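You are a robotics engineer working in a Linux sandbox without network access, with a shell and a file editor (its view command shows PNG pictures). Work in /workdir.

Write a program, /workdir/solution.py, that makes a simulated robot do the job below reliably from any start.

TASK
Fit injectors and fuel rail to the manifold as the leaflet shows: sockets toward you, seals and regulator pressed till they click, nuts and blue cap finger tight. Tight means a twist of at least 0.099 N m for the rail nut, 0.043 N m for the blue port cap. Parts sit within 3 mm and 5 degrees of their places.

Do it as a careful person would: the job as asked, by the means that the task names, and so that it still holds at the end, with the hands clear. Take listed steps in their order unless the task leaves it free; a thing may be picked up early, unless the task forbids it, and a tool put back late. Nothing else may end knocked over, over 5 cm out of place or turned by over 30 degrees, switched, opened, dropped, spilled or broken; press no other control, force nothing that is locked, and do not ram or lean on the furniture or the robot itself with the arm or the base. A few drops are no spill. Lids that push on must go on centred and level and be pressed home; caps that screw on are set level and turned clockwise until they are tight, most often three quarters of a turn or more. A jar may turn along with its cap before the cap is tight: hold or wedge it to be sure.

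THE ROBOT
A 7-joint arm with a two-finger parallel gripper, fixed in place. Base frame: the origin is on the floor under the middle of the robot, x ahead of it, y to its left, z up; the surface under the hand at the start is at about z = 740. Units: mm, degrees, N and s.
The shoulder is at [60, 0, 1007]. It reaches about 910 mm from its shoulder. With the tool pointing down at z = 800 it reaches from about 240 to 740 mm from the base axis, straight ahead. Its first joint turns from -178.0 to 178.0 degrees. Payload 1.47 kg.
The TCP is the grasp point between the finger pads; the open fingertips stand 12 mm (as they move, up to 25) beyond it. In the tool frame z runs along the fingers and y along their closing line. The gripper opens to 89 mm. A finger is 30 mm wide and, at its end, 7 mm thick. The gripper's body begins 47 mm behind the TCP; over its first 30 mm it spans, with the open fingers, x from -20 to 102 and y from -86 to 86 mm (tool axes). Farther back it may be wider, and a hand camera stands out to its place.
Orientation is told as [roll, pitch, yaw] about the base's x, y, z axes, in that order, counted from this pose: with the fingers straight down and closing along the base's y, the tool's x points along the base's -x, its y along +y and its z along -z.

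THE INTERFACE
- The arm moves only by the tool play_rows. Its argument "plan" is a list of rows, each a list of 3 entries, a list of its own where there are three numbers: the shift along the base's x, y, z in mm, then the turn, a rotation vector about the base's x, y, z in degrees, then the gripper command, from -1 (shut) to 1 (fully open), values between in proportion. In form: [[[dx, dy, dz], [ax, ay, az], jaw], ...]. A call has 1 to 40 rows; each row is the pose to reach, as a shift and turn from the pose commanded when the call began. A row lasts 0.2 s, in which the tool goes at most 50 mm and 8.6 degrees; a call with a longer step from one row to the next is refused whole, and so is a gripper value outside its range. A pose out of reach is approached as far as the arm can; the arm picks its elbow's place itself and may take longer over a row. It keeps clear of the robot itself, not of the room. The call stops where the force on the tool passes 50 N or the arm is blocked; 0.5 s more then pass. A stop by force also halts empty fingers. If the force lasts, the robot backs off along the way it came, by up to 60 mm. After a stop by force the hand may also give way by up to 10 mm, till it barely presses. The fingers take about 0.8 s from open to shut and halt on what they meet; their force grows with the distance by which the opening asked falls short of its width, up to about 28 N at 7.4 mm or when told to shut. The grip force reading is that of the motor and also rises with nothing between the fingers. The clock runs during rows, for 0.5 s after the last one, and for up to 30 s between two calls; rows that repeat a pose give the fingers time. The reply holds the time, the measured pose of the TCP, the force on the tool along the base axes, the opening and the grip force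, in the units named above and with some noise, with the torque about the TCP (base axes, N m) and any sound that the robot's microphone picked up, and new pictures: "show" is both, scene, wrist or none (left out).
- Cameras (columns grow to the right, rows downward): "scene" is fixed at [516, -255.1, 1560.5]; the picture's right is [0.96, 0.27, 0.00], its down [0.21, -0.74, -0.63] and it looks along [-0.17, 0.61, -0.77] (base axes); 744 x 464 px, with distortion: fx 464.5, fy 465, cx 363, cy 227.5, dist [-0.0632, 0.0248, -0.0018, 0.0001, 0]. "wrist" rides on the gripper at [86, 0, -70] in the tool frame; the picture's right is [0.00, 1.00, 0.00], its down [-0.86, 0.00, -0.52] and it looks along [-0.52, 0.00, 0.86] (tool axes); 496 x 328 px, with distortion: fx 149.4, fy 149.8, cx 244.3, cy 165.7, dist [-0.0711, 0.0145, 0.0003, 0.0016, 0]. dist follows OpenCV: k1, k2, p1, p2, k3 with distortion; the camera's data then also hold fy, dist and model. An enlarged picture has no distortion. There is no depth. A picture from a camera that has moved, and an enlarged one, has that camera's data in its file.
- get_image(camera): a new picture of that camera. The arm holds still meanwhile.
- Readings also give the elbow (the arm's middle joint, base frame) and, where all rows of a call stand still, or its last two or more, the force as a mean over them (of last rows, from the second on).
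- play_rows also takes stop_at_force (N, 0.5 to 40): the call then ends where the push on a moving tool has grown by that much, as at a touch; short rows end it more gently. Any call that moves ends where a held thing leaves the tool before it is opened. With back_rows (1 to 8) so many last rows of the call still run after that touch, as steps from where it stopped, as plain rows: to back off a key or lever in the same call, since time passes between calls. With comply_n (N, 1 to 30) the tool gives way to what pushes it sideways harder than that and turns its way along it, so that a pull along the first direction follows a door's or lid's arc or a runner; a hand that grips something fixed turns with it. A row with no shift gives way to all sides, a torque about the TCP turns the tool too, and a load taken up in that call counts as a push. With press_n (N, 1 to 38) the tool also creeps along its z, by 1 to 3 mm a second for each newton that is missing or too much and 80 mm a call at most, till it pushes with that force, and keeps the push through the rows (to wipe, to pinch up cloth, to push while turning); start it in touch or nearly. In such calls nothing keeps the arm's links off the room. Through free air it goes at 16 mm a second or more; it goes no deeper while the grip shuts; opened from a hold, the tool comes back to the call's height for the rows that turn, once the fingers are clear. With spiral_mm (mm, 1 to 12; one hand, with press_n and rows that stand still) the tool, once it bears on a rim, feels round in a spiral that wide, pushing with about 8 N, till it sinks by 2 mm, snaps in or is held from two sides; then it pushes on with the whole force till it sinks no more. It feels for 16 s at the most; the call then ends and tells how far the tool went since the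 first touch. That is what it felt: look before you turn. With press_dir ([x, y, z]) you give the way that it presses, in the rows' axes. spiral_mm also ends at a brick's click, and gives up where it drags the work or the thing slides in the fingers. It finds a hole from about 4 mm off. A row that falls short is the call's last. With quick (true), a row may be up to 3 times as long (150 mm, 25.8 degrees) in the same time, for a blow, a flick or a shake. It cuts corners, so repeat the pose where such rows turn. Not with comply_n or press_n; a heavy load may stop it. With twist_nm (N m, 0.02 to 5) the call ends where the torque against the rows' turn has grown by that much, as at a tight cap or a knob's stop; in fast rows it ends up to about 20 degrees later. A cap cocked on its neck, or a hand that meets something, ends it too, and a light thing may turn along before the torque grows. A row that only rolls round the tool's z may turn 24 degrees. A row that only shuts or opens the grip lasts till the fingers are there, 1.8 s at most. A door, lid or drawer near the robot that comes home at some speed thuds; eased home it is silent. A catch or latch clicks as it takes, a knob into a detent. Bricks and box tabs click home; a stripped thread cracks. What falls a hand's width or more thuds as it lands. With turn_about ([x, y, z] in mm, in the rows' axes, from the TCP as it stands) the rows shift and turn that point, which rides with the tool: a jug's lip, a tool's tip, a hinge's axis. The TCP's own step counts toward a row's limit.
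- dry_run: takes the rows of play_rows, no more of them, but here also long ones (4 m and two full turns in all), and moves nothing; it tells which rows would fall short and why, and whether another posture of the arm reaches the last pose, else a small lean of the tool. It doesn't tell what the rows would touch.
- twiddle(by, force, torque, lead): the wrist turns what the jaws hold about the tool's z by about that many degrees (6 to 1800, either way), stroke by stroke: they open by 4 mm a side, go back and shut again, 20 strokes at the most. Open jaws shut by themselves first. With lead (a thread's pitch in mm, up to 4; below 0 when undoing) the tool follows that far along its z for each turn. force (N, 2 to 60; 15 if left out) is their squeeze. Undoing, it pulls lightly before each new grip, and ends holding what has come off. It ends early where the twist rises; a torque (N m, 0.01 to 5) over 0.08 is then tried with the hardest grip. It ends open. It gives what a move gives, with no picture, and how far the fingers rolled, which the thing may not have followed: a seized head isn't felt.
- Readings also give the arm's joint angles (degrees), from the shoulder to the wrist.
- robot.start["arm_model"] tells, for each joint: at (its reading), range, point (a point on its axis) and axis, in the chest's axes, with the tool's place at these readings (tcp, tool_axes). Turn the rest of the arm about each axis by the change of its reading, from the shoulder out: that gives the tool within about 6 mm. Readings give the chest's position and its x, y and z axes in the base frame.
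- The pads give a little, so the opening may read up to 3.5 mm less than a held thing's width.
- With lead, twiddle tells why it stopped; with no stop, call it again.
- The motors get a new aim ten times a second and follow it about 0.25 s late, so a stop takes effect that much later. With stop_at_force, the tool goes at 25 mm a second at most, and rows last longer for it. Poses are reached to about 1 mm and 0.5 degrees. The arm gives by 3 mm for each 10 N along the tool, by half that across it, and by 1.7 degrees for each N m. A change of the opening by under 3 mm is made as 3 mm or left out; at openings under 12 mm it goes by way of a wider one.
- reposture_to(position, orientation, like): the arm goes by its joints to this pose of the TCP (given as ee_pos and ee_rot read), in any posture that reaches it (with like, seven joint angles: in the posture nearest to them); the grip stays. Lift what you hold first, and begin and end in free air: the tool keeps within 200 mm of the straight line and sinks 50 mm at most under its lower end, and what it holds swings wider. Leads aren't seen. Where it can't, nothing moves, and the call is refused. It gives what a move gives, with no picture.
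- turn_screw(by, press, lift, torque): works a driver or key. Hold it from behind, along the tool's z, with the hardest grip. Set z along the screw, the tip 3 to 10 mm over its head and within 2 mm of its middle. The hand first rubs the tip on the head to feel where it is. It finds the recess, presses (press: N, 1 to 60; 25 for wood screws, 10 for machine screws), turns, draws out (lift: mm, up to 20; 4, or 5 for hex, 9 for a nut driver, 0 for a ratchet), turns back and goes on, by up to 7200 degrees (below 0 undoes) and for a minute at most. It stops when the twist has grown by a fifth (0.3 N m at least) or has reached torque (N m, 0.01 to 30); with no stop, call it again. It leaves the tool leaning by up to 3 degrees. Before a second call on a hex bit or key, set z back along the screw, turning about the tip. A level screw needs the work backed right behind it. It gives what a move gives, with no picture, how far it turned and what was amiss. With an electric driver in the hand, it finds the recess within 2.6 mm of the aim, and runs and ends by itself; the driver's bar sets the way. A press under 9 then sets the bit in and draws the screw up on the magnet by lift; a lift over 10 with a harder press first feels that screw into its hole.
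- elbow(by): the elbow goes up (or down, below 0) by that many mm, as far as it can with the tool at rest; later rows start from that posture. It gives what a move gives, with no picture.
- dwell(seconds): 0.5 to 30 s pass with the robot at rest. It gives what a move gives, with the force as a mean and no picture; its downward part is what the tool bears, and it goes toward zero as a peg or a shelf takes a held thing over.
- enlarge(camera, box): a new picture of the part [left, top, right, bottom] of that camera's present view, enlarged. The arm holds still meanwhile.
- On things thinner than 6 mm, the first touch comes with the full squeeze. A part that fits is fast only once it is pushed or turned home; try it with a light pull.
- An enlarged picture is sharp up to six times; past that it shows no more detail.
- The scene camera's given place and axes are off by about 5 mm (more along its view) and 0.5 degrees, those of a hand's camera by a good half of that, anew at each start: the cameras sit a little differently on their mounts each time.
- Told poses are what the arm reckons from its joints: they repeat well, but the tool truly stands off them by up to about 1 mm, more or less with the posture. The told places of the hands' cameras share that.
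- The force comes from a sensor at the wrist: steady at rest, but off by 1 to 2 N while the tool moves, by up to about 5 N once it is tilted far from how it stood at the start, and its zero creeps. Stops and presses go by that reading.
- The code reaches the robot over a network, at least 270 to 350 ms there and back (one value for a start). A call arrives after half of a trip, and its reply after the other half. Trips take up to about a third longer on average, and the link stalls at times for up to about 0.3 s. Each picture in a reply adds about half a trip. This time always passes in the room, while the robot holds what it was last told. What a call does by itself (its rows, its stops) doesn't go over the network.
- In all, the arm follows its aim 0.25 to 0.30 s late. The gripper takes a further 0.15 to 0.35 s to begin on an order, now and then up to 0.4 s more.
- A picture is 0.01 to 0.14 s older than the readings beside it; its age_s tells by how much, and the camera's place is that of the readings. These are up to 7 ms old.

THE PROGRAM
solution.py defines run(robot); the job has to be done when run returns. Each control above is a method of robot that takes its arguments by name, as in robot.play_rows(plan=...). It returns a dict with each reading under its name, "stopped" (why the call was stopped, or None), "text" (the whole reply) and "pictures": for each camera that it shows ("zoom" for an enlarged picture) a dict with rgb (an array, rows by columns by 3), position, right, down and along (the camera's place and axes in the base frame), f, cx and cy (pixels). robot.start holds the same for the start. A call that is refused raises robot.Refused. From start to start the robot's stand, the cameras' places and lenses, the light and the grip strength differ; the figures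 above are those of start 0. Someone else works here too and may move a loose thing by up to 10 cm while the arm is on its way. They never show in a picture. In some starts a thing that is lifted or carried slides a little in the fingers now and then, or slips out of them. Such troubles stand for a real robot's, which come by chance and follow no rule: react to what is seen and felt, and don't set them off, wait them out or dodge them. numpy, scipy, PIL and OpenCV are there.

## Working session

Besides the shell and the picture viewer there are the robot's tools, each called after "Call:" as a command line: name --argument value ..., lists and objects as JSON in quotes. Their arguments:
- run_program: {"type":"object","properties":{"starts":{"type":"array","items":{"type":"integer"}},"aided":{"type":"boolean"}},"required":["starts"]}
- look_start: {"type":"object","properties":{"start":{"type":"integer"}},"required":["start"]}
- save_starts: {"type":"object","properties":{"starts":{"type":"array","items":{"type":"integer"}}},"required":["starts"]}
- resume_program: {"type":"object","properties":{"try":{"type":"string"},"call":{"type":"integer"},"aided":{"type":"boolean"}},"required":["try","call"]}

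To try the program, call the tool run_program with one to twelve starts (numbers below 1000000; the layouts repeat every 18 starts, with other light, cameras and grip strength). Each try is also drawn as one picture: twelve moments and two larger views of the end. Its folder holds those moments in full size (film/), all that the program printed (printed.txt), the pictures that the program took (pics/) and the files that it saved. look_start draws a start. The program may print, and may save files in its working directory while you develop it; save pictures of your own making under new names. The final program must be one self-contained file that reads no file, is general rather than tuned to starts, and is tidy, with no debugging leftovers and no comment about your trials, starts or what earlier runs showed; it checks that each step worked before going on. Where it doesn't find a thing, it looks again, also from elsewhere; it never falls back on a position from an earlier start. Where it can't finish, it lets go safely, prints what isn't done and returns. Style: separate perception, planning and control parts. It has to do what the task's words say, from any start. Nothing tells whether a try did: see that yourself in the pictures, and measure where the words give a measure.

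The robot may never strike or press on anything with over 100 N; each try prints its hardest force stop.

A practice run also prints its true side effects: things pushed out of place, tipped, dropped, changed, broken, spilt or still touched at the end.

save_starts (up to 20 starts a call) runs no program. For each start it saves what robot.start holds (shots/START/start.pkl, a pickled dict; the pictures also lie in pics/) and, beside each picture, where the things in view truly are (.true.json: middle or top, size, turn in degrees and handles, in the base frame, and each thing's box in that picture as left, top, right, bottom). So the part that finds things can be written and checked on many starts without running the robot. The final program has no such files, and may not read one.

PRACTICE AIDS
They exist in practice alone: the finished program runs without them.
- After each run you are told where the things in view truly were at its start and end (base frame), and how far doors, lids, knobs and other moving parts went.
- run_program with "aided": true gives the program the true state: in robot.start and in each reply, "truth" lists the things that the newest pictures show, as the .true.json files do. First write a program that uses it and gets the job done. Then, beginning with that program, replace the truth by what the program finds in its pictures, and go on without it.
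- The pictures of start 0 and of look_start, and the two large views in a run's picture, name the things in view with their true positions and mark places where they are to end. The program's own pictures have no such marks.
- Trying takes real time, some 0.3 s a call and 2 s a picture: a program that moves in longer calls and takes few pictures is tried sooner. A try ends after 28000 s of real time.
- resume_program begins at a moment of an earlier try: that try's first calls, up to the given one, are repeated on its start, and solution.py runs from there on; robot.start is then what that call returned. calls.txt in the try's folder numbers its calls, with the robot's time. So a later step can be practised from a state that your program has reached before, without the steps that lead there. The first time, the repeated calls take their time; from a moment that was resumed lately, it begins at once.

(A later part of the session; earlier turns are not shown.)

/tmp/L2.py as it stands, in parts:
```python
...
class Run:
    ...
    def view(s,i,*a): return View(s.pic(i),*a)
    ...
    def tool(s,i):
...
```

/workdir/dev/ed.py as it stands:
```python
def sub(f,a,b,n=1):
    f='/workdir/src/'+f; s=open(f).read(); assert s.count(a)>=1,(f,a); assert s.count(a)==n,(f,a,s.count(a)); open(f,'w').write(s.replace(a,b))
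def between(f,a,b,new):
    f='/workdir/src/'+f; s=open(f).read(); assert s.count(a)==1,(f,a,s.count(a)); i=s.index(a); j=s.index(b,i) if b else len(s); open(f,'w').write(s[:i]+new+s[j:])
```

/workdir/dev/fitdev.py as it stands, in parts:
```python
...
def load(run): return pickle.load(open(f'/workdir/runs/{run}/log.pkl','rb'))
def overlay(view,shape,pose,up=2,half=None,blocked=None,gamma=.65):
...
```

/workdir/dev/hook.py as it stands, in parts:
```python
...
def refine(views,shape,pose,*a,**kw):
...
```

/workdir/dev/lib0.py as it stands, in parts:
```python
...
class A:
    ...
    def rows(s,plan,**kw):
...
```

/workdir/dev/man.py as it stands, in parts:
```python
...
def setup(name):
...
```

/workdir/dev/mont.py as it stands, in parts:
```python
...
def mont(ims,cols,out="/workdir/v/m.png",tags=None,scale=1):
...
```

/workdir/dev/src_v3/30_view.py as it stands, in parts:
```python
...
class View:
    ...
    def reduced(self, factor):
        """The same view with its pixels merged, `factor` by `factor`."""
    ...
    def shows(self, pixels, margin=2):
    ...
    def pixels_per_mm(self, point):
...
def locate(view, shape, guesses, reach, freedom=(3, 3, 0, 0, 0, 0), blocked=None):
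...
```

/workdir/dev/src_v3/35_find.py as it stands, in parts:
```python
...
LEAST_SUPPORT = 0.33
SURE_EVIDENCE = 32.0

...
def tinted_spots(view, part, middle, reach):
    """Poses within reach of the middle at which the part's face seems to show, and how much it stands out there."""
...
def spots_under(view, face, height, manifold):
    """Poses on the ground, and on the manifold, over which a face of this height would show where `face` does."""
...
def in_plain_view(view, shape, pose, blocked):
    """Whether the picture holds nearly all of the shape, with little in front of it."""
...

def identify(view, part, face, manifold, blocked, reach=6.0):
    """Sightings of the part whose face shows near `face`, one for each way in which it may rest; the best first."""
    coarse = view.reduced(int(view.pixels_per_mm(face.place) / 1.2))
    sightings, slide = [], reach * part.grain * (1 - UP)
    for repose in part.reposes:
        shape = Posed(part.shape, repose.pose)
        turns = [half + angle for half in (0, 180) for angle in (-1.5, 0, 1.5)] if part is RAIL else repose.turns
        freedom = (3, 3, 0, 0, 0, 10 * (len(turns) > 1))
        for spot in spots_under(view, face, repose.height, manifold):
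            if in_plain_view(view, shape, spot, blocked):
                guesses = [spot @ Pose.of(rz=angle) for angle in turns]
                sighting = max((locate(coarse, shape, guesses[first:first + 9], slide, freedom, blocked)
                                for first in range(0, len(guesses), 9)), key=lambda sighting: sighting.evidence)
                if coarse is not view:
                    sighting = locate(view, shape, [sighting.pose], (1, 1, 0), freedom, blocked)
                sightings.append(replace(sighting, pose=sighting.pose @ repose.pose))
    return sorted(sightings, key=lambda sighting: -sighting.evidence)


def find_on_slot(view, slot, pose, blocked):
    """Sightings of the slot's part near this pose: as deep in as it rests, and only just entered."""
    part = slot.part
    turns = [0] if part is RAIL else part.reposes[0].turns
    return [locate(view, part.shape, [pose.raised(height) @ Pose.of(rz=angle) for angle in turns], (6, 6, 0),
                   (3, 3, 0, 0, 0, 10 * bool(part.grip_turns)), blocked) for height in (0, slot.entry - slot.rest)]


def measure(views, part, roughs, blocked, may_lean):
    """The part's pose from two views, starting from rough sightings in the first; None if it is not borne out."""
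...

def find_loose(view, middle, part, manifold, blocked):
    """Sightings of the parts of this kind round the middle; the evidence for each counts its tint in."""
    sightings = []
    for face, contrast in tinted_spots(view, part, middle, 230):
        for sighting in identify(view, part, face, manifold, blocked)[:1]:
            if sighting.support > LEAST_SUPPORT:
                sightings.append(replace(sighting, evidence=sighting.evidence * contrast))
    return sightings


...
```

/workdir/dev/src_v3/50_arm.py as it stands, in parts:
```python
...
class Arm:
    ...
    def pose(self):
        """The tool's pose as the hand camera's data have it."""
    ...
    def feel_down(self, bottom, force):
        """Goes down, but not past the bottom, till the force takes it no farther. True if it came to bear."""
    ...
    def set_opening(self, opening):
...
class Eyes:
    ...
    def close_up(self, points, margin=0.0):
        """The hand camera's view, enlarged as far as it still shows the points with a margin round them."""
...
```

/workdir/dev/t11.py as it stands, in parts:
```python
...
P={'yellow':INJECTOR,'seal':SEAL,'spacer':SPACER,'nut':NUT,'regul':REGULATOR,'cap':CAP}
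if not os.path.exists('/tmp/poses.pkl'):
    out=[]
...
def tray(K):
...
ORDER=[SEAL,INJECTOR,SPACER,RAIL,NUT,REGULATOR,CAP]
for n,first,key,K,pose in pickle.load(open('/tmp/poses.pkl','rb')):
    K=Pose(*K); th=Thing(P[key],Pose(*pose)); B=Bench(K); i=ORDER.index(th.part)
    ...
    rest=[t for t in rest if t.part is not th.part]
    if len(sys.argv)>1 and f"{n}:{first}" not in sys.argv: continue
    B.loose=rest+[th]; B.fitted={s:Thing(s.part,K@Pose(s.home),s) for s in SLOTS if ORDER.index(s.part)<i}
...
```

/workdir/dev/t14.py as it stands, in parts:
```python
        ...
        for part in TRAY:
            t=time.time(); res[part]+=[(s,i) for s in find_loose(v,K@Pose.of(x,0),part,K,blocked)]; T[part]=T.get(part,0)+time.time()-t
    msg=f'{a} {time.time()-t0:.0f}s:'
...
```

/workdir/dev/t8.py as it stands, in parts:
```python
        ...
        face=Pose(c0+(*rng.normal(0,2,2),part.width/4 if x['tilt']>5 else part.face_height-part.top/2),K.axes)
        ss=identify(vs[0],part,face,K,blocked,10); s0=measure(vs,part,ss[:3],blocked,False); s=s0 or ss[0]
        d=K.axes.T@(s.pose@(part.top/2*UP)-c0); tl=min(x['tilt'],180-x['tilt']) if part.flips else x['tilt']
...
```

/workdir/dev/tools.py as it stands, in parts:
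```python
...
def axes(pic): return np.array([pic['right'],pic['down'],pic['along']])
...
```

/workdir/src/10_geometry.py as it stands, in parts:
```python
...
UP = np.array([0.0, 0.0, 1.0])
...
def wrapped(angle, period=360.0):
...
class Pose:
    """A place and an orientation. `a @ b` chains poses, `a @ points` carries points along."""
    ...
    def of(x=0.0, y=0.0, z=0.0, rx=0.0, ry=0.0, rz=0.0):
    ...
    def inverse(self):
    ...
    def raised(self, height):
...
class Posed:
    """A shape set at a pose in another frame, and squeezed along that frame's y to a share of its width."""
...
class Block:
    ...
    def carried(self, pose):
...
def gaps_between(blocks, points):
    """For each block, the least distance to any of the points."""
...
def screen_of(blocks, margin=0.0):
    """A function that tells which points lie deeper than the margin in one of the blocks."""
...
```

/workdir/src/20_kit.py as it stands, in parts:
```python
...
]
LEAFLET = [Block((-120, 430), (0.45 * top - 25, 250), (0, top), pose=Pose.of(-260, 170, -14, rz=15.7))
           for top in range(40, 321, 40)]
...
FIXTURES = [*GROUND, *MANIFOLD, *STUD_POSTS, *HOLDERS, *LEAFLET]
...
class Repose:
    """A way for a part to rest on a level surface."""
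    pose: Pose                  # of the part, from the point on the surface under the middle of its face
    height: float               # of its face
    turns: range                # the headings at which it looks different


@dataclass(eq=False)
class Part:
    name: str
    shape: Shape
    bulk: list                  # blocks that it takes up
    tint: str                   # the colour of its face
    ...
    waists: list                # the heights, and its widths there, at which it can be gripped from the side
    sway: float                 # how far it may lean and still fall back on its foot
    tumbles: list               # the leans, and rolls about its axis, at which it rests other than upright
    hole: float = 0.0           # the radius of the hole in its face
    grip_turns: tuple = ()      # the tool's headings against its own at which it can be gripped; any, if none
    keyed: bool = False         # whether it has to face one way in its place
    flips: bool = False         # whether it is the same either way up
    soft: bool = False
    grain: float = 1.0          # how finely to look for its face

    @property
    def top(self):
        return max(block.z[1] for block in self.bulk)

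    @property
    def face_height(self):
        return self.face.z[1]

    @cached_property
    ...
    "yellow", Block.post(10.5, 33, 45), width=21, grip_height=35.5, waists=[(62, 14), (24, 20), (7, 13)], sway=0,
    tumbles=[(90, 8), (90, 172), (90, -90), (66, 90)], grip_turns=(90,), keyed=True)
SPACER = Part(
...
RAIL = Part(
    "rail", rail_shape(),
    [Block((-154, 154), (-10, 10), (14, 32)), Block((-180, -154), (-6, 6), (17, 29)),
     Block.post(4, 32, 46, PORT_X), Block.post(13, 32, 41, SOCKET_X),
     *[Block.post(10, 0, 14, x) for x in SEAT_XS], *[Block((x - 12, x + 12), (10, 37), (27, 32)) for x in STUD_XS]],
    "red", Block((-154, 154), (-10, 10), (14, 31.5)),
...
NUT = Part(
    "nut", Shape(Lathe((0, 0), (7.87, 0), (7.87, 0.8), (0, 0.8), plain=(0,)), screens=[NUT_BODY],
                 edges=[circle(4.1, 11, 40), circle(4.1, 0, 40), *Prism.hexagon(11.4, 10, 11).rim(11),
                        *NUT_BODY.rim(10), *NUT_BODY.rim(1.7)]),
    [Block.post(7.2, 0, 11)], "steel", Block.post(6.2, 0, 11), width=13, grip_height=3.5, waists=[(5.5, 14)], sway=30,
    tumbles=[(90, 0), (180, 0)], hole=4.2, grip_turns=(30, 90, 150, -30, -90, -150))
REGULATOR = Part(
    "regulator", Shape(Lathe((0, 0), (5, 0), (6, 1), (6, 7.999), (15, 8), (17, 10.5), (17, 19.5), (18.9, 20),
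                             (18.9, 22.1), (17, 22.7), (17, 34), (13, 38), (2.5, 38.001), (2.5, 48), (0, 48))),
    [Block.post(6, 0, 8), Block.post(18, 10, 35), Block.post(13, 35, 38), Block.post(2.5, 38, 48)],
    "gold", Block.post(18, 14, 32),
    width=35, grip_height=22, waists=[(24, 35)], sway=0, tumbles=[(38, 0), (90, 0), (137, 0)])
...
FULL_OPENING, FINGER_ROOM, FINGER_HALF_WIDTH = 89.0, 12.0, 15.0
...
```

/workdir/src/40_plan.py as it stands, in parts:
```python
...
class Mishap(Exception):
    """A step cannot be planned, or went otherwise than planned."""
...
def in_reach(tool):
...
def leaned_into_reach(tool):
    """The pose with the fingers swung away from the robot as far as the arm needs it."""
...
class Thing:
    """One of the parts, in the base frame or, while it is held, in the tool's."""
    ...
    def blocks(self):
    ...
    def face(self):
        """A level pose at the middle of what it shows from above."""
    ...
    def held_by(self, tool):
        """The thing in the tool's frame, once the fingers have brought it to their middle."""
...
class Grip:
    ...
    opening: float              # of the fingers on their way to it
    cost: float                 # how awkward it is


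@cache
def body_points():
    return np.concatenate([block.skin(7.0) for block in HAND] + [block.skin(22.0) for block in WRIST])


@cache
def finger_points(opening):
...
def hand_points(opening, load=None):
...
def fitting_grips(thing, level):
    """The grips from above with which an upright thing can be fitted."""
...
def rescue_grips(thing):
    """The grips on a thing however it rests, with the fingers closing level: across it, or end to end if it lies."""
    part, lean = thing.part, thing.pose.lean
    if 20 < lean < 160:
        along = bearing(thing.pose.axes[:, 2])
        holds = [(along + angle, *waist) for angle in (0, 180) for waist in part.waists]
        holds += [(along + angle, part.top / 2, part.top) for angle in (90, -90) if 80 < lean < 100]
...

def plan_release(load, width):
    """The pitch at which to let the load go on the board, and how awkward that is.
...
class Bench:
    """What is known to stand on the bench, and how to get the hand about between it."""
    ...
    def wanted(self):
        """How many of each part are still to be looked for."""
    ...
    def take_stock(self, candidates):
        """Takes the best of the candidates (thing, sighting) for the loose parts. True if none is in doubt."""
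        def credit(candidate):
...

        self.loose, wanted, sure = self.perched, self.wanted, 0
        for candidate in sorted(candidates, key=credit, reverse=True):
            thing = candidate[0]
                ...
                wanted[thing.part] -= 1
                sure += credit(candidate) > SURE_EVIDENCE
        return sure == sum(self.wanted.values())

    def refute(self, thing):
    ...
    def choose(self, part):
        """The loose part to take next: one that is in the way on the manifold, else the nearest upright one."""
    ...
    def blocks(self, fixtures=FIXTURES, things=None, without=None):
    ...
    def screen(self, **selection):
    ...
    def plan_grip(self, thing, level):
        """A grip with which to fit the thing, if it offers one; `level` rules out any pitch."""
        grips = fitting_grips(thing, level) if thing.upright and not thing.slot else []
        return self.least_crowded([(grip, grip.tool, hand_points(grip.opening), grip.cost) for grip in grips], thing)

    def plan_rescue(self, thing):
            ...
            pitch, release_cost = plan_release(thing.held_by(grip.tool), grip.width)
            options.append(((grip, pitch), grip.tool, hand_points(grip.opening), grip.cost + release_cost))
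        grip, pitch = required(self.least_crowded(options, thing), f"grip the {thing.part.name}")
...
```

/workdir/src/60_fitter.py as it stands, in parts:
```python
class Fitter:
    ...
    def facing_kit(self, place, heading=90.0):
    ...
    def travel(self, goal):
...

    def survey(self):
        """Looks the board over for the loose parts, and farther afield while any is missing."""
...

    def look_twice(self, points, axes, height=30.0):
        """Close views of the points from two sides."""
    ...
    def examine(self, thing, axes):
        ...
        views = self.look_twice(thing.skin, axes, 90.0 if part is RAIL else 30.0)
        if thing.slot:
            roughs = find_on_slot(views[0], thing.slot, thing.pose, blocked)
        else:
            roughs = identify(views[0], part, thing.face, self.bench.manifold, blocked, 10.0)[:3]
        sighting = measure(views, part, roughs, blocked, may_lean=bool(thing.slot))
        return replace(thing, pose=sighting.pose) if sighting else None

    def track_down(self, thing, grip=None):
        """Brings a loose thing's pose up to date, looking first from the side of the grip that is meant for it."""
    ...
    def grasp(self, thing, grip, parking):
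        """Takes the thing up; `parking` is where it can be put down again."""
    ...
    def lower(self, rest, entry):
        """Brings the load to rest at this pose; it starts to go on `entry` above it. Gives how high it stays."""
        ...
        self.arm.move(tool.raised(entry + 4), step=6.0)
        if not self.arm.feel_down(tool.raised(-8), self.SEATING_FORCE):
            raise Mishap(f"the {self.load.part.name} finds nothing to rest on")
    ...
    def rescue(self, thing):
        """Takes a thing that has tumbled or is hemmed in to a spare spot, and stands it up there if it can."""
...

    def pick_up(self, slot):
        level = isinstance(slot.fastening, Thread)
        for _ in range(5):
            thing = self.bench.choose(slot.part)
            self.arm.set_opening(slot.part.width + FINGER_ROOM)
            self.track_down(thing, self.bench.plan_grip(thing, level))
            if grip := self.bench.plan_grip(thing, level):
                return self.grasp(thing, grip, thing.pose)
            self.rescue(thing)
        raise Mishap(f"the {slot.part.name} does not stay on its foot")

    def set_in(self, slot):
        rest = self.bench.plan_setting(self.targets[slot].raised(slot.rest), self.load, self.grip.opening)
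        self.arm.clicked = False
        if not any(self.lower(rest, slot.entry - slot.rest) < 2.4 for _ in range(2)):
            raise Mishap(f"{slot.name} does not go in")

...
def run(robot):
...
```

```bash
cd /workdir && kill -- -$(cat /tmp/bash_jobs.1000/40bd34ab3d34/pid); grep -l "not where\|is not seen" runs/01[5-9]*/trace.txt runs/020*/trace.txt; python - <<'E'
exec(open('/workdir/dev/ed.py').read())
sub('20_kit.py','''    turns: range                # the headings at which it looks different

''','''    turns: range                # the headings at which it looks different

    @property
    def fallen(self):
        """Whether the part is on neither of its ends."""
        return 1 < self.pose.lean < 179

''')
sub('20_kit.py',"(0.45 * top - 25, 250)","(0.45 * top - 18, 250)")
between('35_find.py','def identify(','def find_on_slot','''def identify(view, part, fallen, face, manifold, blocked, reach=6.0):
    """Sightings of the part whose face shows near `face`, one for each way in which it may stand, or have fallen.

    The likeliest comes first.
    """
    coarse = view.reduced(int(view.pixels_per_mm(face.place) / 1.2))
    sightings, slide = [], reach * part.grain * (1 - UP)
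    for repose in (repose for repose in part.reposes if repose.fallen == fallen):
        shape = Posed(part.shape, repose.pose)
        turns = [half + angle for half in (0, 180) for angle in (-1.5, 0, 1.5)] if part is RAIL else repose.turns
        freedom = (3, 3, 0, 0, 0, 10 * (len(turns) > 1))
        for spot in spots_under(view, face, repose.height, manifold):
            if in_plain_view(view, shape, spot, blocked):
                guesses = [spot @ Pose.of(rz=angle) for angle in turns]
                sighting = max((locate(coarse, shape, guesses[first:first + 9], slide, freedom, blocked)
                                for first in range(0, len(guesses), 9)), key=lambda sighting: sighting.evidence)
                if coarse is not view:
                    sighting = locate(view, shape, [sighting.pose], (1, 1, 0), freedom, blocked)
                sightings.append(replace(sighting, pose=sighting.pose @ repose.pose))
    return sorted(sightings, key=lambda sighting: -sighting.evidence * (1 + (sighting.pose.lean < 1)))


''')
sub('35_find.py','def find_loose(view, middle, part, manifold, blocked):','def find_loose(view, middle, part, fallen, manifold, blocked):')
sub('35_find.py','identify(view, part, face, manifold, blocked)[:1]','identify(view, part, fallen, face, manifold, blocked)[:1]')
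E
sed -i 's/find_loose(v,K@Pose.of(x,0),part,K,blocked)/find_loose(v,K@Pose.of(x,0),part,False,K,blocked)/' dev/t14.py
(timeout 500 python dev/t14.py 020_start{18,19,20,21,22} 023_start2 > /tmp/a.txt &  timeout 500 python dev/t14.py 020_start{23,24,25,26,27} 023_start8 > /tmp/b.txt; wait); cat /tmp/a.txt /tmp/b.txt
```

```text
runs/016_start4/trace.txt
runs/020_start18/trace.txt
runs/020_start19/trace.txt
runs/020_start20/trace.txt
runs/020_start21/trace.txt
runs/020_start23/trace.txt
runs/020_start25/trace.txt
runs/020_start26/trace.txt
runs/020_start27/trace.txt
020_start18 34s: inj 97,64,61,88(s0.64); sea 110,110,113,121l180(s0.63) X8/0.44l0[-269  -64    6]#18; nut 32,74(s0.42) X22/0.41l0[-155  -97    5]#18; spa 154,127(s0.66); blu 58(s0.86); reg 196(s0.79); rai 981(s0.68) X81/0.36l0[133 -93  23]#16;
020_start19 32s: inj 111,64,67,83(s0.66); sea 126,112,123,92(s0.59) X12/0.44l0[-37   5  67]#17; nut 41,59(s0.46) X20/0.46l0[-40   3  66]#17; spa 165,128(s0.67); blu 62(s0.88); reg 191(s0.78); rai 981(s0.68) X85/0.36l0[131 -93  23]#16;
020_start20 35s: inj 102,74,65,83(s0.66); sea 105,104,121,103(s0.63) X27/0.51l0[-122    1   67]#17; nut 39,69(s0.47) X22/0.42l0[-29 116   6]#18; spa 158,124(s0.66) X6/0.35l0[  1 112  15]#17; blu 54(s0.85) X5/0.42l0[-388  131   -6]#18; reg 185(s0.79); rai 942(s0.67) X84/0.36l0[132 -93  23]#16;
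020_start21 35s: inj 108,68,60,74(s0.65); sea 118,112,114,81(s0.57) X10/0.44l0[-272  -64    6]#17; nut 36,77(s0.46) X20/0.65l180[-128 -101    6]#17; spa 162,125(s0.65); blu 59(s0.85); reg 195(s0.81); rai 1029(s0.70) X108/0.39l0[132 -92  23]#15;
020_start22 34s: inj 104,72,59,72(s0.65); sea 123,107,116,82(s0.57) X27/0.49l0[-122    2   67]#17; nut 57,68(s0.56) X21/0.65l180[-128 -101    6]#18; spa 162,138(s0.70); blu 55(s0.83); reg 186(s0.79); rai 950(s0.67) X99/0.38l0[132 -92  23]#16;
023_start2 35s: inj 100,70,60,78(s0.66); sea 118,117,121,83(s0.57) X21/0.49l0[-121    1   67]#17; nut 47,63(s0.49) X19/0.60l180[-128 -101    6]#18; spa 163,141(s0.71); blu 59(s0.84); reg 187(s0.79); rai 976(s0.69) X68/0.35l0[132 -93  23]#16;
{'injector': 4.4, 'seal': 3.7, 'nut': 17.1, 'spacer': 1.4, 'blue cap': 0.5, 'regulator': 0.2, 'rail': 8.1}
020_start23 34s: inj 99,66,61,83(s0.64); sea 109,95,110,85(s0.58) X23/0.47l0[-122    1   67]#17; nut 34,64(s0.44) X19/0.42l0[-155  -97    6]#18; spa 161,128(s0.68); blu 59(s0.86); reg 196(s0.81); rai 959(s0.68) X58/0.34l0[132 -92  23]#16;
020_start24 33s: inj 86,69,66,90(s0.63); sea 112,108,132,86(s0.57) X9/0.40l180[-119    2   67]#16; nut 45,81(s0.48) X26/0.73l180[-128 -101    6]#17; spa 163,131(s0.67); blu 54(s0.85); reg 184(s0.78); rai 824(s0.64) X93/0.37l0[132 -93  23]#15;
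020_start25 34s: inj 111,61,64,73(s0.64); sea 115,114,119,85(s0.57) X9/0.46l0[-269  -63    6]#18; nut 46,67(s0.48) X20/0.59l180[-128 -101    6]#18; spa 163,123(s0.66); blu 61(s0.87); reg 180(s0.77); rai 899(s0.65) X74/0.36l0[131 -92  23]#16;
020_start26 35s: inj 86,75,71,96(s0.62); sea 85,93,101,88(s0.56); nut 32,72(s0.42) X22/0.41l0[-155  -97    5]#18; spa 145,119(s0.64); blu 58(s0.87) X6/0.41l0[381 131  -7]#16; reg 196(s0.79); rai 837(s0.62);
020_start27 36s: inj 100,65,55,81(s0.63); sea 100,100,108,85(s0.59) X19/0.47l0[-121    1   67]#16; nut 44,64(s0.49) X21/0.52l180[216  51   6]#16; spa 160,121(s0.65); blu 58(s0.85); reg 197(s0.83); rai 848(s0.65) X59/0.34l0[132 -92  23]#15;
023_start8 37s: inj 112,75,65,95(s0.66); sea 117,107,113,86(s0.57) X27/0.53l0[-121    1   67]#18; nut 44,75(s0.48) X25/0.65l180[-128 -101    6]#19; spa 167,129(s0.67); blu 60(s0.87); reg 197(s0.80); rai 937(s0.67) X95/0.37l0[132 -93  23]#17;
{'injector': 4.8, 'seal': 4.2, 'nut': 17.1, 'spacer': 1.7, 'blue cap': 0.6, 'regulator': 0.2, 'rail': 8.1}
```

```bash
cd /workdir; grep -h "not where\|is not seen" runs/016_start4/trace.txt runs/020*/trace.txt | cut -c1-150; grep -n "fallen" src/*.py | cut -c1-140; cat > /tmp/v1.py <<'E'
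exec(open('/workdir/dev/man.py').read())
ims=[];tags=[]
for n in (18,26,22):
    R,K,mount,grey=setup(f'020_start{n}'); i=[i for i,p in enumerate(R.pics) if p['stack'][-1:]==['survey']][0]; v=R.view(i,mount,grey)
    blocked=screen_of([b.carried(K) for b in FIXTURES],1.5)
    ims.append(v.rgb); tags.append(str(n))
    sp=tinted_spots(v,NUT,K@Pose.of(230,0),230); print(len(sp),v.pixels_per_mm(K@(207,-49,0)))
    for q in ((207,-49),(207,1)):
        face,c=min(sp,key=lambda s:np.linalg.norm((K.inverse()@s[0].place)[:2]-q)); s=identify(v,NUT,False,face,K,blocked)[0]
        print(n,q,'contrast %.2f sup %.2f ev %.0f'%(c,s.support,s.evidence),s.pose.lean)
        ims.append(overlay(v,NUT.shape,s.pose,up=10,half=164,blocked=blocked)); tags.append(str(q))
mont(ims,3,tags=tags)
E
python /tmp/v1.py
```

```text
[28 46s] calibrate () RAISED Mishap the seat is not seen clearly enough to calibrate the camera
[455 1140s] pick_up (nut 2) RAISED Mishap the nut is not where it was seen
[424 1067s] pick_up (nut 2) RAISED Mishap the nut is not where it was seen
[454 1078s] pick_up (nut 2) RAISED Mishap the nut is not where it was seen
[429 1049s] pick_up (nut 2) RAISED Mishap the nut is not where it was seen
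[417 1036s] pick_up (nut 2) RAISED Mishap the nut is not where it was seen
[418 1028s] pick_up (nut 2) RAISED Mishap the nut is not where it was seen
[434 1080s] pick_up (nut 2) RAISED Mishap the nut is not where it was seen
[423 1047s] pick_up (nut 2) RAISED Mishap the nut is not where it was seen
src/20_kit.py:85:    def fallen(self):
src/35_find.py:140:def identify(view, part, fallen, face, manifold, blocked, reach=6.0):
src/35_find.py:141:    """Sightings of the part whose face shows near `face`, one for each way in which it may stand, or have fallen.
src/35_find.py:147:    for repose in (repose for repose in part.reposes if repose.fallen == fallen):
src/35_find.py:184:def find_loose(view, middle, part, fallen, manifold, blocked):
src/35_find.py:188:        for sighting in identify(view, part, fallen, face, manifold, blocked)[:1]:
35 0.8497962547820442
18 (207, -49) contrast 0.96 sup 0.42 ev 33 8.537736462515939e-07
18 (207, 1) contrast 0.97 sup 0.58 ev 76 8.537736462515939e-07
36 0.8599925254249745
26 (207, -49) contrast 0.95 sup 0.42 ev 34 1.2074182697257333e-06
26 (207, 1) contrast 0.94 sup 0.58 ev 76 1.2074182697257333e-06
33 0.8655952479392481
22 (207, -49) contrast 0.92 sup 0.44 ev 38 8.537736462515939e-07
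22 (207, 1) contrast 0.92 sup 0.57 ev 74 0.0
```

View /workdir/v/m.png

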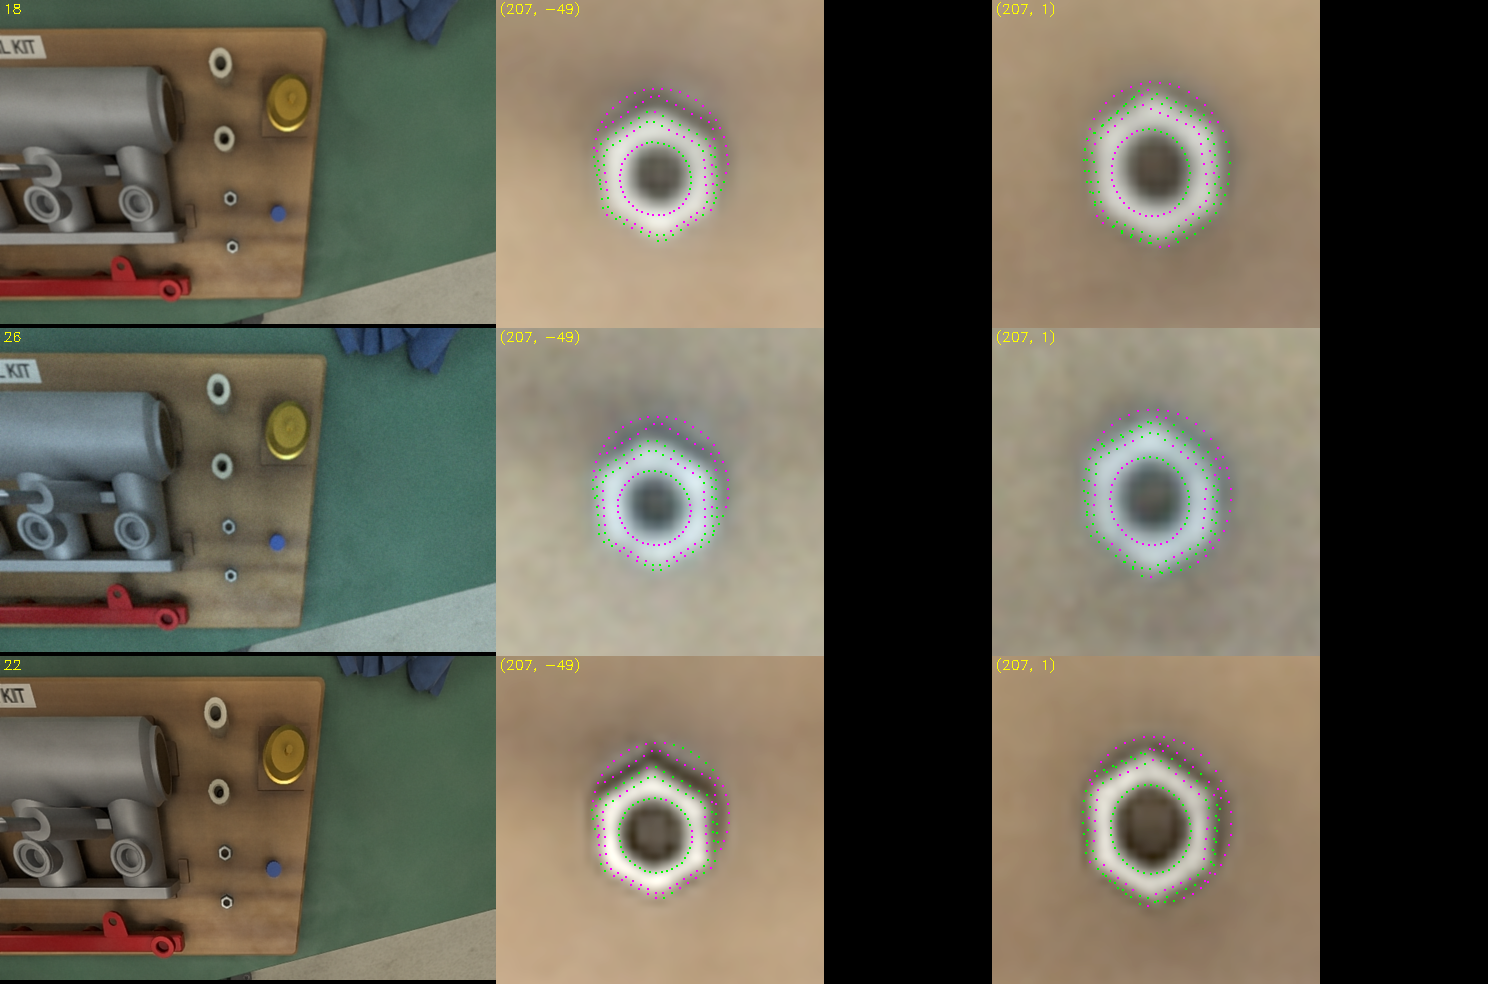

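```bash
cd /workdir && python - <<'E'
exec(open('/workdir/dev/ed.py').read())
sub('35_find.py','sighting.evidence * contrast))','sighting.evidence * contrast ** 2))')
sub('35_find.py','SURE_EVIDENCE = 32.0','SURE_SUPPORT = 0.6\nSURE_EVIDENCE = 22.0')
# stock taking gives the kinds in doubt
sub('40_plan.py','''for the loose parts. True if none is in doubt."""''','''for the loose parts. Gives the kinds that are in doubt."""''')
sub('40_plan.py','''        self.loose, wanted, sure = self.perched, self.wanted, 0
''','''        self.loose, wanted, doubtful = self.perched, self.wanted, self.wanted
''')
sub('40_plan.py','''                sure += credit(candidate) > SURE_EVIDENCE
        return sure == sum(self.wanted.values())
''','''                doubtful[thing.part] -= credit(candidate) > SURE_EVIDENCE
        return list(+doubtful)
''')
between('60_fitter.py','    def survey(self):','    def look_twice','''    def patch_views(self, stations):
        """Views from each station, with the middle of the patch that each shows."""
        views = []
        for place, heading, patches in stations:
            self.travel(leaned_into_reach(self.facing_kit(place, heading)))
            for middle in (self.bench.manifold @ Pose.of(*patch) for patch in patches):
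                corners = middle @ [(x, y, 0) for x in (-180, 180) for y in (-155, 155)]
                views.append((self.eyes.close_up(corners), middle))
        return views

    def survey(self):
        """Looks the board over for standing parts; while any is missing, also for fallen ones, and farther afield."""
        bench, candidates, doubtful = self.bench, [], list(self.bench.wanted)
        blocked = bench.screen(things=[*bench.fitted.values(), *bench.perched])
        for views in map(self.patch_views, self.SEARCH_ROUNDS):
            for fallen in (False, True):
                candidates += [(Thing(part, sighting.pose), sighting) for part in doubtful for view, middle in views
                               for sighting in find_loose(view, middle, part, fallen, bench.manifold, blocked)]
                doubtful = bench.take_stock(candidates)
                if not doubtful:
                    return

''')
between('60_fitter.py','''        if thing.slot:
            roughs = find_on_slot''','    def track_down','''        if thing.slot:
            sighting = measure(views, part, find_on_slot(views[0], thing.slot, thing.pose, blocked), blocked, True)
        else:
            sighting = recognise(views, part, thing.face, self.bench.manifold, blocked)
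        return replace(thing, pose=sighting.pose) if sighting else None

''')
sub('35_find.py','def find_loose(','''def recognise(views, part, face, manifold, blocked):
    """From two views, the pose of a loose part whose face is thought to be near `face`; None if it is not there."""
    roughs, best = [], None
    for fallen in (False, True):
        roughs += identify(views[0], part, fallen, face, manifold, blocked, 10.0)[:3]
        best = measure(views, part, roughs, blocked, may_lean=False)
        if best and best.support > SURE_SUPPORT:
            break
    return best


def find_loose(''')
E
cat > dev/t15.py <<'E'
# the survey's stock taking on logged pictures, against the truth at the end (census) or the tray: t15.py run[:call]
exec(open('/workdir/dev/man.py').read())
for a in sys.argv[1:]:
    n,call=(a.split(':')+['0'])[:2]; R,K,mount,grey=setup(n); B=Bench(K); blocked=B.screen(things=[]); t0=time.time()
    ids=[i for i,p in enumerate(R.pics) if 'survey' in p['stack'] and p['call']>=int(call)][:3]
    views=[(R.view(i,mount,grey),K@Pose.of(x,0)) for i,x in zip(ids,(230,0,-230))]; C=[]; doubt=list(B.wanted)
    C+=[(Thing(p,s.pose),s) for p in doubt for v,m in views for s in find_loose(v,m,p,False,K,blocked)]
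    doubt=B.take_stock(C); ev={id(t):s.evidence for t,s in C}; known=B.blocks(fixtures=())
    msg=f'{a} {time.time()-t0:.0f}s doubt {[p.name for p in doubt]} '
    for p in B.wanted:
        false=[(s.evidence,(K.inverse()@t.middle).round()) for t,s in C if t.part is p and not screen_of(known,-10)(t.middle[None]).any()]
        msg+=f'{p.name[:3]} {min([ev[id(t)] for t in B.loose if t.part is p],default=0):.0f}'+''.join(f' X{e:.0f}{m.astype(int)}' for e,m in sorted(false,key=lambda f:-f[0])[:1] if e>5)+'; '
    print(msg,flush=True)
E
(timeout 500 python dev/t15.py 020_start{18,19,20,21,22} 023_start2 > /tmp/a.txt &  timeout 500 python dev/t15.py 020_start{23,24,25,26,27} 023_start8 > /tmp/b.txt; wait); cat /tmp/a.txt /tmp/b.txt
```

```text
020_start18 36s doubt ['injector'] sea 91; inj 21; spa 120; rai 791; nut 30 X15[-155  -97    6]; reg 173; blu 43; 
020_start19 35s doubt ['injector'] sea 73; inj 20; spa 121; rai 792; nut 39 X12[-155  -97    6]; reg 169; blu 49; 
020_start20 38s doubt [] sea 80 X9[-122    1   67]; inj 22; spa 115; rai 754; nut 34 X15[-29 116   6]; reg 153; blu 39; 
020_start21 36s doubt ['injector'] sea 62; inj 19; spa 119; rai 834; nut 31 X8[-44 115   6]; reg 165; blu 46; 
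020_start22 36s doubt ['injector'] sea 63 X10[-122    2   67]; inj 19; spa 128; rai 755; nut 49 X10[-155  -97    6]; reg 157; blu 41; 
023_start2 36s doubt ['injector'] sea 64 X6[-121    1   67]; inj 19; spa 132; rai 767; nut 45 X9[-155  -97    6]; reg 159; blu 46; 
020_start23 36s doubt ['injector'] sea 64 X8[-122    1   67]; inj 20; spa 118; rai 746; nut 29 X11[-155  -97    6]; reg 168; blu 45; 
020_start24 37s doubt [] sea 69; inj 23; spa 125; rai 627; nut 41 X11[-156  -97    6]; reg 157; blu 39; 
020_start25 36s doubt ['injector'] sea 69; inj 19; spa 113; rai 718; nut 44 X8[-155  -97    6]; reg 152; blu 47; 
020_start26 38s doubt [] sea 67; inj 25; spa 112; rai 670; nut 31 X16[-155  -97    6]; reg 173; blu 44; 
020_start27 38s doubt ['injector'] sea 63 X5[-121    1   67]; inj 17; spa 112; rai 633; nut 39 X11[216  51   6]; reg 164; blu 44; 
023_start8 37s doubt [] sea 69 X8[-121    1   67]; inj 22; spa 121; rai 737; nut 39 X10[-155  -97    6]; reg 173; blu 45; 
```

```bash
cd /workdir && python - <<'E'
exec(open('/workdir/dev/ed.py').read())
sub('35_find.py','''                sightings.append(replace(sighting, evidence=sighting.evidence * contrast ** 2))''','''                weight = min(contrast / part.contrast, 1) ** 2
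                sightings.append(replace(sighting, evidence=weight * sighting.evidence))''')
sub('35_find.py','SURE_EVIDENCE = 22.0','SURE_EVIDENCE = 25.0')
sub('20_kit.py','''    grain: float = 1.0          # how finely to look for its face
''','''    grain: float = 1.0          # how finely to look for its face
    contrast: float = 0.9       # how much its face stands out, from 0 to 1
''')
sub('20_kit.py','''(66, 90)], grip_turns=(90,), keyed=True)''','''(66, 90)], grip_turns=(90,), keyed=True, contrast=0.4)''')
# rescue grips: upright things may be taken as for fitting; closed fingers need room too
sub('40_plan.py','''    part, lean = thing.part, thing.pose.lean
    if 20 < lean < 160:''','''    part, lean = thing.part, thing.pose.lean
    if thing.upright:
        yield from fitting_grips(thing, level=False)
    if 20 < lean < 160:''')
sub('40_plan.py','''    cost: float                 # how awkward it is

''','''    cost: float                 # how awkward it is

    @property
    def points(self):
        """What the hand takes up, both open and shut."""
        return np.concatenate([hand_points(self.opening), finger_points(round(self.width))])

''')
sub('40_plan.py','(grip, grip.tool, hand_points(grip.opening), grip.cost) for','(grip, grip.tool, grip.points, grip.cost) for')
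sub('40_plan.py','((grip, pitch), grip.tool, hand_points(grip.opening), grip.cost','((grip, pitch), grip.tool, grip.points, grip.cost')
# deeper feel
sub('60_fitter.py','feel_down(tool.raised(-8), self.SEATING_FORCE)','feel_down(tool.raised(-25), self.SEATING_FORCE)')
sub('60_fitter.py','''        if not any(self.lower(rest, slot.entry - slot.rest) < 2.4 for _ in range(2)):''','''        if not any(-8 < self.lower(rest, slot.entry - slot.rest) < 2.4 for _ in range(2)):''')
between('60_fitter.py','    def pick_up(','    def set_in','''    def pick_up(self, slot):
        """Takes a part up, once it stands on its foot and has been looked at from the side of its grip."""
        level = isinstance(slot.fastening, Thread)
        for _ in range(10):
            thing = self.bench.choose(slot.part)
            self.arm.set_opening(slot.part.width + FINGER_ROOM)
            meant = self.bench.plan_grip(thing, level)
            self.track_down(thing, meant)
            grip = self.bench.plan_grip(thing, level)
            if not grip:
                self.rescue(thing)
            elif meant:
                return self.grasp(thing, grip, thing.pose)
        raise Mishap(f"the {slot.part.name} does not stay on its foot")

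''')
E
sed -i 's/ss=identify(vs\[0\],part,face,K,blocked,10); s0=measure(vs,part,ss\[:3\],blocked,False); s=s0 or ss\[0\]/s0=recognise(vs,part,face,K,blocked); ss=[]; s=s0 or Sighting(face,vs[0])/' dev/t8.py
(python dev/t12.py > /tmp/c.txt; python dev/t11.py > /tmp/a.txt) & (timeout 560 python dev/t8.py 5,8,9,10,13,15 > /tmp/b.txt); wait; grep -c "NO GRIP\|no room\|FAR" /tmp/c.txt; cat /tmp/a.txt | cut -c1-200; grep -c . /tmp/b.txt; grep BAD /tmp/b.txt
```

```text
0
5:60 yell [-180.    4.   10.] l91 | p0 w13>p0 l91 at[-210.  -55.   14.] | p60 w14>p-31 l0 at[-210.  -55.   35.] => GRIP 8s
5:62 spac [186.  12.   9.] l90 | p50 w18>p-21 l19 at[255. -88.  19.] => GRIP 8s
5:64 spac [174.  43.   9.] l91 | p-30 w18>p56 l177 at[255. -88.  16.] => GRIP 8s
5:66 seal [-236.   43.   11.] l89 FAIL the hand has no room to grip the seal 4s
5:68 seal [-180.   27.    6.] l0 => GRIP 1s
5:70 nut [216.   3.   6.] l0 => GRIP 0s
5:72 regu [267.   5.  19.] l137 | p-30 w35>p12 l95 at[-210.  -88.   20.] | p-40 w35>p55 l0 at[210. -88.  25.] => GRIP 6s
8:52 spac [185. -55.   8.] l90 | p40 w18>p-30 l160 at[255. -88.  22.] => GRIP 9s
8:54 spac [142. 213.  -5.] l90 | p0 w30>p-0 l90 at[-255.  -88.   10.] | p-10 w18>p60 l20 at[255. -88.  18.] => GRIP 13s
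8:58 seal [-194.  -40.    6.] l0 => GRIP 1s
8:60 nut [139. -34.  58.] l0 | p-10 w14>p-6 l4 at[255. -88.   7.] => GRIP 17s
8:62 cap [242.   2.   7.] l180 | p60 w16>p-26 l94 at[255. -88.  15.] | p60 w16>p-15 l19 at[255. -55.  11.] => GRIP 11s
9:57 yell [-178.  -54.   11.] l92 | p50 w20>p-40 l2 at[-210.  -88.   35.] => GRIP 3s
9:59 yell [-220.   -3.   22.] l85 | p30 w14>p-55 l0 at[210. -88.  35.] => GRIP 2s
9:61 seal [-139.  -30.   58.] l0 => GRIP 1s
10:56 yell [-192.   -4.   34.] l0 => GRIP 0s
10:58 spac [165.  76.  22.] l0 FAIL the hand has no room to grip the spacer 15s
10:62 seal [-237.   41.   10.] l90 FAIL the hand has no room to grip the seal 3s
10:64 regu [177.  18.  17.] l90 | p-30 w48>p-0 l90 at[255. -88.  19.] | p-30 w35>p60 l0 at[255. -88.  25.] => GRIP 7s
13:55 spac [186.  27.   9.] l92 | p-20 w18>p60 l12 at[255. -88.  17.] => GRIP 5s
13:57 spac [176.  70.   9.] l90 | p0 w30>p-0 l90 at[-210.  -88.   10.] | p60 w18>p-30 l0 at[255. -88.  16.] => GRIP 9s
13:59 seal [-238.  -47.   11.] l90 | p0 w12>p0 l90 at[255. -88.  12.] | p10 w22>p-38 l42 at[255. -88.  13.] => GRIP 6s
13:61 regu [205.  82.  18.] l90 | p0 w48>p0 l90 at[255. -88.  19.] | p-30 w35>p60 l0 at[210. -88.  25.] => GRIP 5s
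13:63 cap [209. -47.   8.] l180 | p60 w16>p-26 l94 at[255. -88.  15.] | p0 w16>p60 l34 at[210. -88.  12.] => GRIP 9s
15:55 yell [-176.  -37.   19.] l67 | p20 w14>p-47 l0 at[255. -88.  35.] => GRIP 2s
15:59 seal [-199.  -10.   11.] l91 | p0 w22>p46 l45 at[255. -88.  13.] => GRIP 3s
15:61 regu [169.  14.  18.] l89 | p-20 w48>p0 l89 at[255. -88.  19.] | p-30 w35>p59 l0 at[210. -88.  25.] => GRIP 8s
15:63 cap [262. -14.   8.] l0 => GRIP 0s
28
15 61 reg t 90 z 18.0 | lean 0 sup 0.00 [-1.2  0.6 32.8]  8.3s BAD
```

```bash
cd /workdir && cat > /tmp/d1.py <<'E'
src=open('/workdir/dev/t11.py').read().split('for n,first,key,K,pose in')[0]; exec(src)
for n,first,key,K,pose in pickle.load(open('/tmp/poses.pkl','rb')):
    if f"{n}:{first}" not in sys.argv: continue
    K=Pose(*K); th=Thing(P[key],Pose(*pose)); B=Bench(K); i=ORDER.index(th.part)
    B.loose=[t for t in tray(K) if ORDER.index(t.part)>i]+[th]
    print(n,first,(K.inverse()@th.middle).round(),'axis',(K.axes.T@th.pose.axes[:,2]).round(2))
    blocks=B.blocks(without=th); rows=[]
    for g in rescue_grips(th):
        gaps=gaps_between(blocks,g.tool@g.points); k=gaps.argmin(); b=blocks[k]
        rows.append((gaps.min(),'p%.0f h%.0f w%.0f o%.0f cost %.1f rel %.1f reach %s'%(np.degrees(np.arcsin(g.tool.axes[2,0])),wrapped(g.tool.heading-K.heading),g.width,g.opening,g.cost,plan_release(th.held_by(g.tool),g.width)[1],in_reach(g.tool)),(K.inverse()@b.pose.place).round(),b.x,b.z))
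    for r in sorted(rows,key=lambda r:-r[0])[:6]: print('  %.1f'%r[0],*r[1:])
E
python /tmp/d1.py 5:66 10:62 10:58; python dev/t8.py 15 reg
```

```text
5 66 [-236.   43.   11.] axis [0.55 0.83 0.02]
  -0.9 p20 h146 w12 o17 cost 2.7 rel 6.0 reach True [0. 0. 0.] (-279, -249) (0, 18)
  -2.3 p-10 h-34 w12 o17 cost 2.6 rel 6.0 reach False [-264.    1.    2.] (0.0, 0.0) (0, 68)
  -2.3 p10 h146 w12 o17 cost 2.6 rel 6.0 reach True [-264.    1.    2.] (0.0, 0.0) (0, 68)
  -2.6 p10 h146 w12 o24 cost 1.1 rel 6.0 reach True [0. 0. 0.] (-279, -249) (0, 18)
  -2.6 p-10 h-34 w12 o24 cost 1.1 rel 6.0 reach False [0. 0. 0.] (-279, -249) (0, 18)
  -2.8 p10 h146 w12 o17 cost 2.3 rel 6.0 reach True [-264.    1.    2.] (0.0, 0.0) (0, 68)
10 58 [165.  76.  22.] axis [0. 0. 1.]
  0.3 p0 h0 w18 o30 cost 0.7 rel 0.0 reach True [-158.   64.   35.] (0.0, 0.0) (0, np.float64(318.0))
  0.3 p0 h0 w18 o23 cost 2.2 rel 0.0 reach True [-158.   64.   35.] (0.0, 0.0) (0, np.float64(318.0))
  0.3 p0 h0 w18 o30 cost 1.0 rel 0.0 reach True [-158.   64.   35.] (0.0, 0.0) (0, np.float64(318.0))
  0.3 p0 h0 w18 o23 cost 2.5 rel 0.0 reach True [-158.   64.   35.] (0.0, 0.0) (0, np.float64(318.0))
  0.3 p0 h-180 w18 o30 cost 0.7 rel 0.0 reach True [-158.   64.   35.] (0.0, 0.0) (0, np.float64(318.0))
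  0.3 p0 h-180 w18 o23 cost 2.2 rel 0.0 reach True [-158.   64.   35.] (0.0, 0.0) (0, np.float64(318.0))
10 62 [-237.   41.   10.] axis [ 0.43  0.9  -0.  ]
  0.2 p10 h154 w12 o17 cost 2.6 rel 6.0 reach True [0. 0. 0.] (-279, -249) (0, 18)
  -0.3 p10 h154 w12 o17 cost 2.3 rel 6.0 reach True [0. 0. 0.] (-279, -249) (0, 18)
  -0.4 p-10 h-26 w12 o17 cost 2.6 rel 6.0 reach True [0. 0. 0.] (-126, -126) (30, 61.6)
  -1.1 p20 h154 w12 o17 cost 2.7 rel 6.0 reach True [0. 0. 0.] (-290, 290) (-14.0, 0)
  -1.3 p10 h154 w12 o24 cost 1.1 rel 6.0 reach True [0. 0. 0.] (-279, -249) (0, 18)
  -1.3 p-10 h-26 w12 o24 cost 1.1 rel 6.0 reach True [0. 0. 0.] (-279, -249) (0, 18)
15 61 reg t 90 z 18.0 | lean 0 sup 0.00 [ 0.4  0.1 32.8]  6.3s BAD
```

View /workdir/v/m.png

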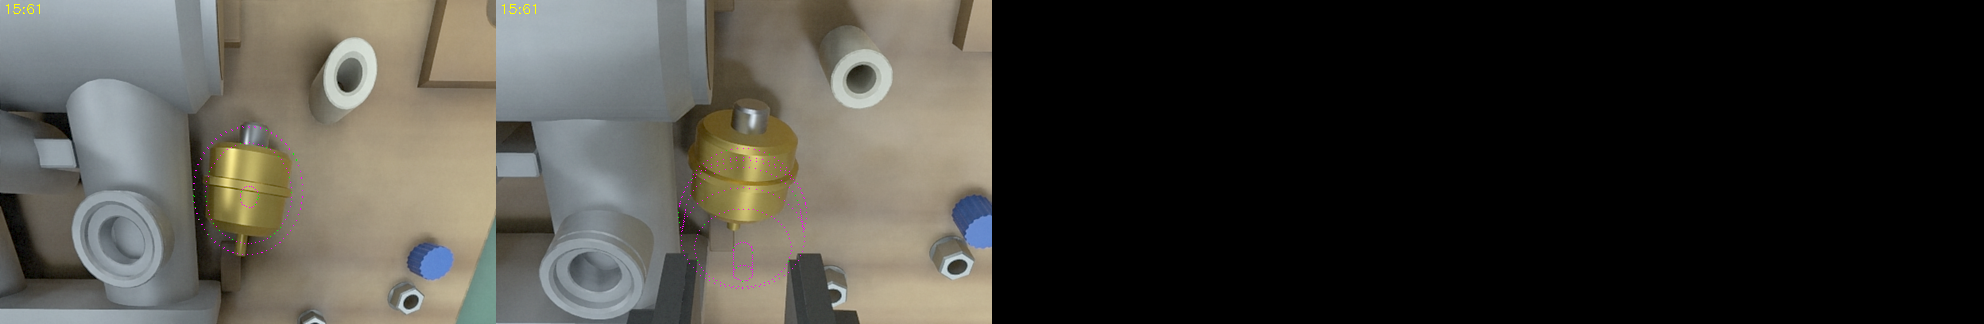

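```bash
cd /workdir && cat > /tmp/d2.py <<'E'
exec(open('/workdir/dev/man.py').read())
R,K,mount,grey=setup('022_start15'); blocked=screen_of([b.carried(K) for b in FIXTURES],1.5); vs=[R.view(61+i,mount,grey) for i in(0,1)]
ims=[]
for d in ((0,0),(2,-2),(-3,3)):
  face=K@Pose((169+d[0],14+d[1],27))
  for fallen in (False,True):
    for s in identify(vs[0],REGULATOR,fallen,face,K,blocked,10)[:3]:
        f=refine(vs,REGULATOR.shape,s.pose,(3,3,2,3,3,0),blocked); m=measure(vs,REGULATOR,[s],blocked,False)
        print(d,'l%.0f one %.2f %.0f two %.2f %.0f'%(s.pose.lean,s.support,s.evidence,f.support,f.evidence),m and '%.2f'%m.support,(K.inverse()@s.pose@(24*UP)).round(),(K.axes.T@s.pose.axes[:,2]).round(2))
        if abs(s.pose.lean-90)<1 and d==(0,0): ims+=[overlay(v,REGULATOR.shape,(m or f).pose,up=3,half=220,blocked=blocked) for v in vs]
mont(ims,4)
E
python /tmp/d2.py; python dev/t8.py 5,10,13 reg
```

```text
(0, 0) l0 one 0.24 -16 two 0.23 -45 None [170.  18.  24.] [0. 0. 1.]
(0, 0) l90 one 0.24 -21 two 0.21 -87 None [162.  11.  18.] [-0.99 -0.15  0.  ]
(0, 0) l38 one 0.23 -28 two 0.18 -103 None [170.  22.  23.] [-0.03 -0.62  0.79]
(0, 0) l137 one 0.22 -35 two 0.21 -76 None [165.   9.  20.] [-0.27 -0.63 -0.73]
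(2, -2) l0 one 0.25 -12 two 0.24 -35 None [170.  18.  24.] [0. 0. 1.]
(2, -2) l90 one 0.24 -24 two 0.21 -84 None [162.  11.  18.] [-0.99 -0.15  0.  ]
(2, -2) l38 one 0.22 -29 two 0.22 -64 None [169.  22.  23.] [ 0.06 -0.61  0.79]
(2, -2) l137 one 0.22 -33 two 0.20 -85 None [169.  10.  20.] [-0.07 -0.68 -0.73]
(-3, 3) l0 one 0.25 -14 two 0.23 -46 None [170.  18.  24.] [0. 0. 1.]
(-3, 3) l90 one 0.24 -21 two 0.21 -86 None [162.  11.  18.] [-0.99 -0.15  0.  ]
(-3, 3) l38 one 0.23 -25 two 0.22 -62 None [169.  22.  23.] [ 0.06 -0.61  0.79]
(-3, 3) l137 one 0.21 -38 two 0.21 -72 None [165.   9.  20.] [-0.27 -0.63 -0.73]
5 72 reg t 137 z 19.0 | lean 137 sup 0.75 [0.6 1.  0.4]  5.8s 
10 64 reg t 90 z 18.0 | lean 90 sup 0.68 [-0.3  0.1 -0.5]  6.6s 
13 61 reg t 90 z 18.0 | lean 90 sup 0.68 [ 0.3  0.8 -0.4]  6.0s 
```

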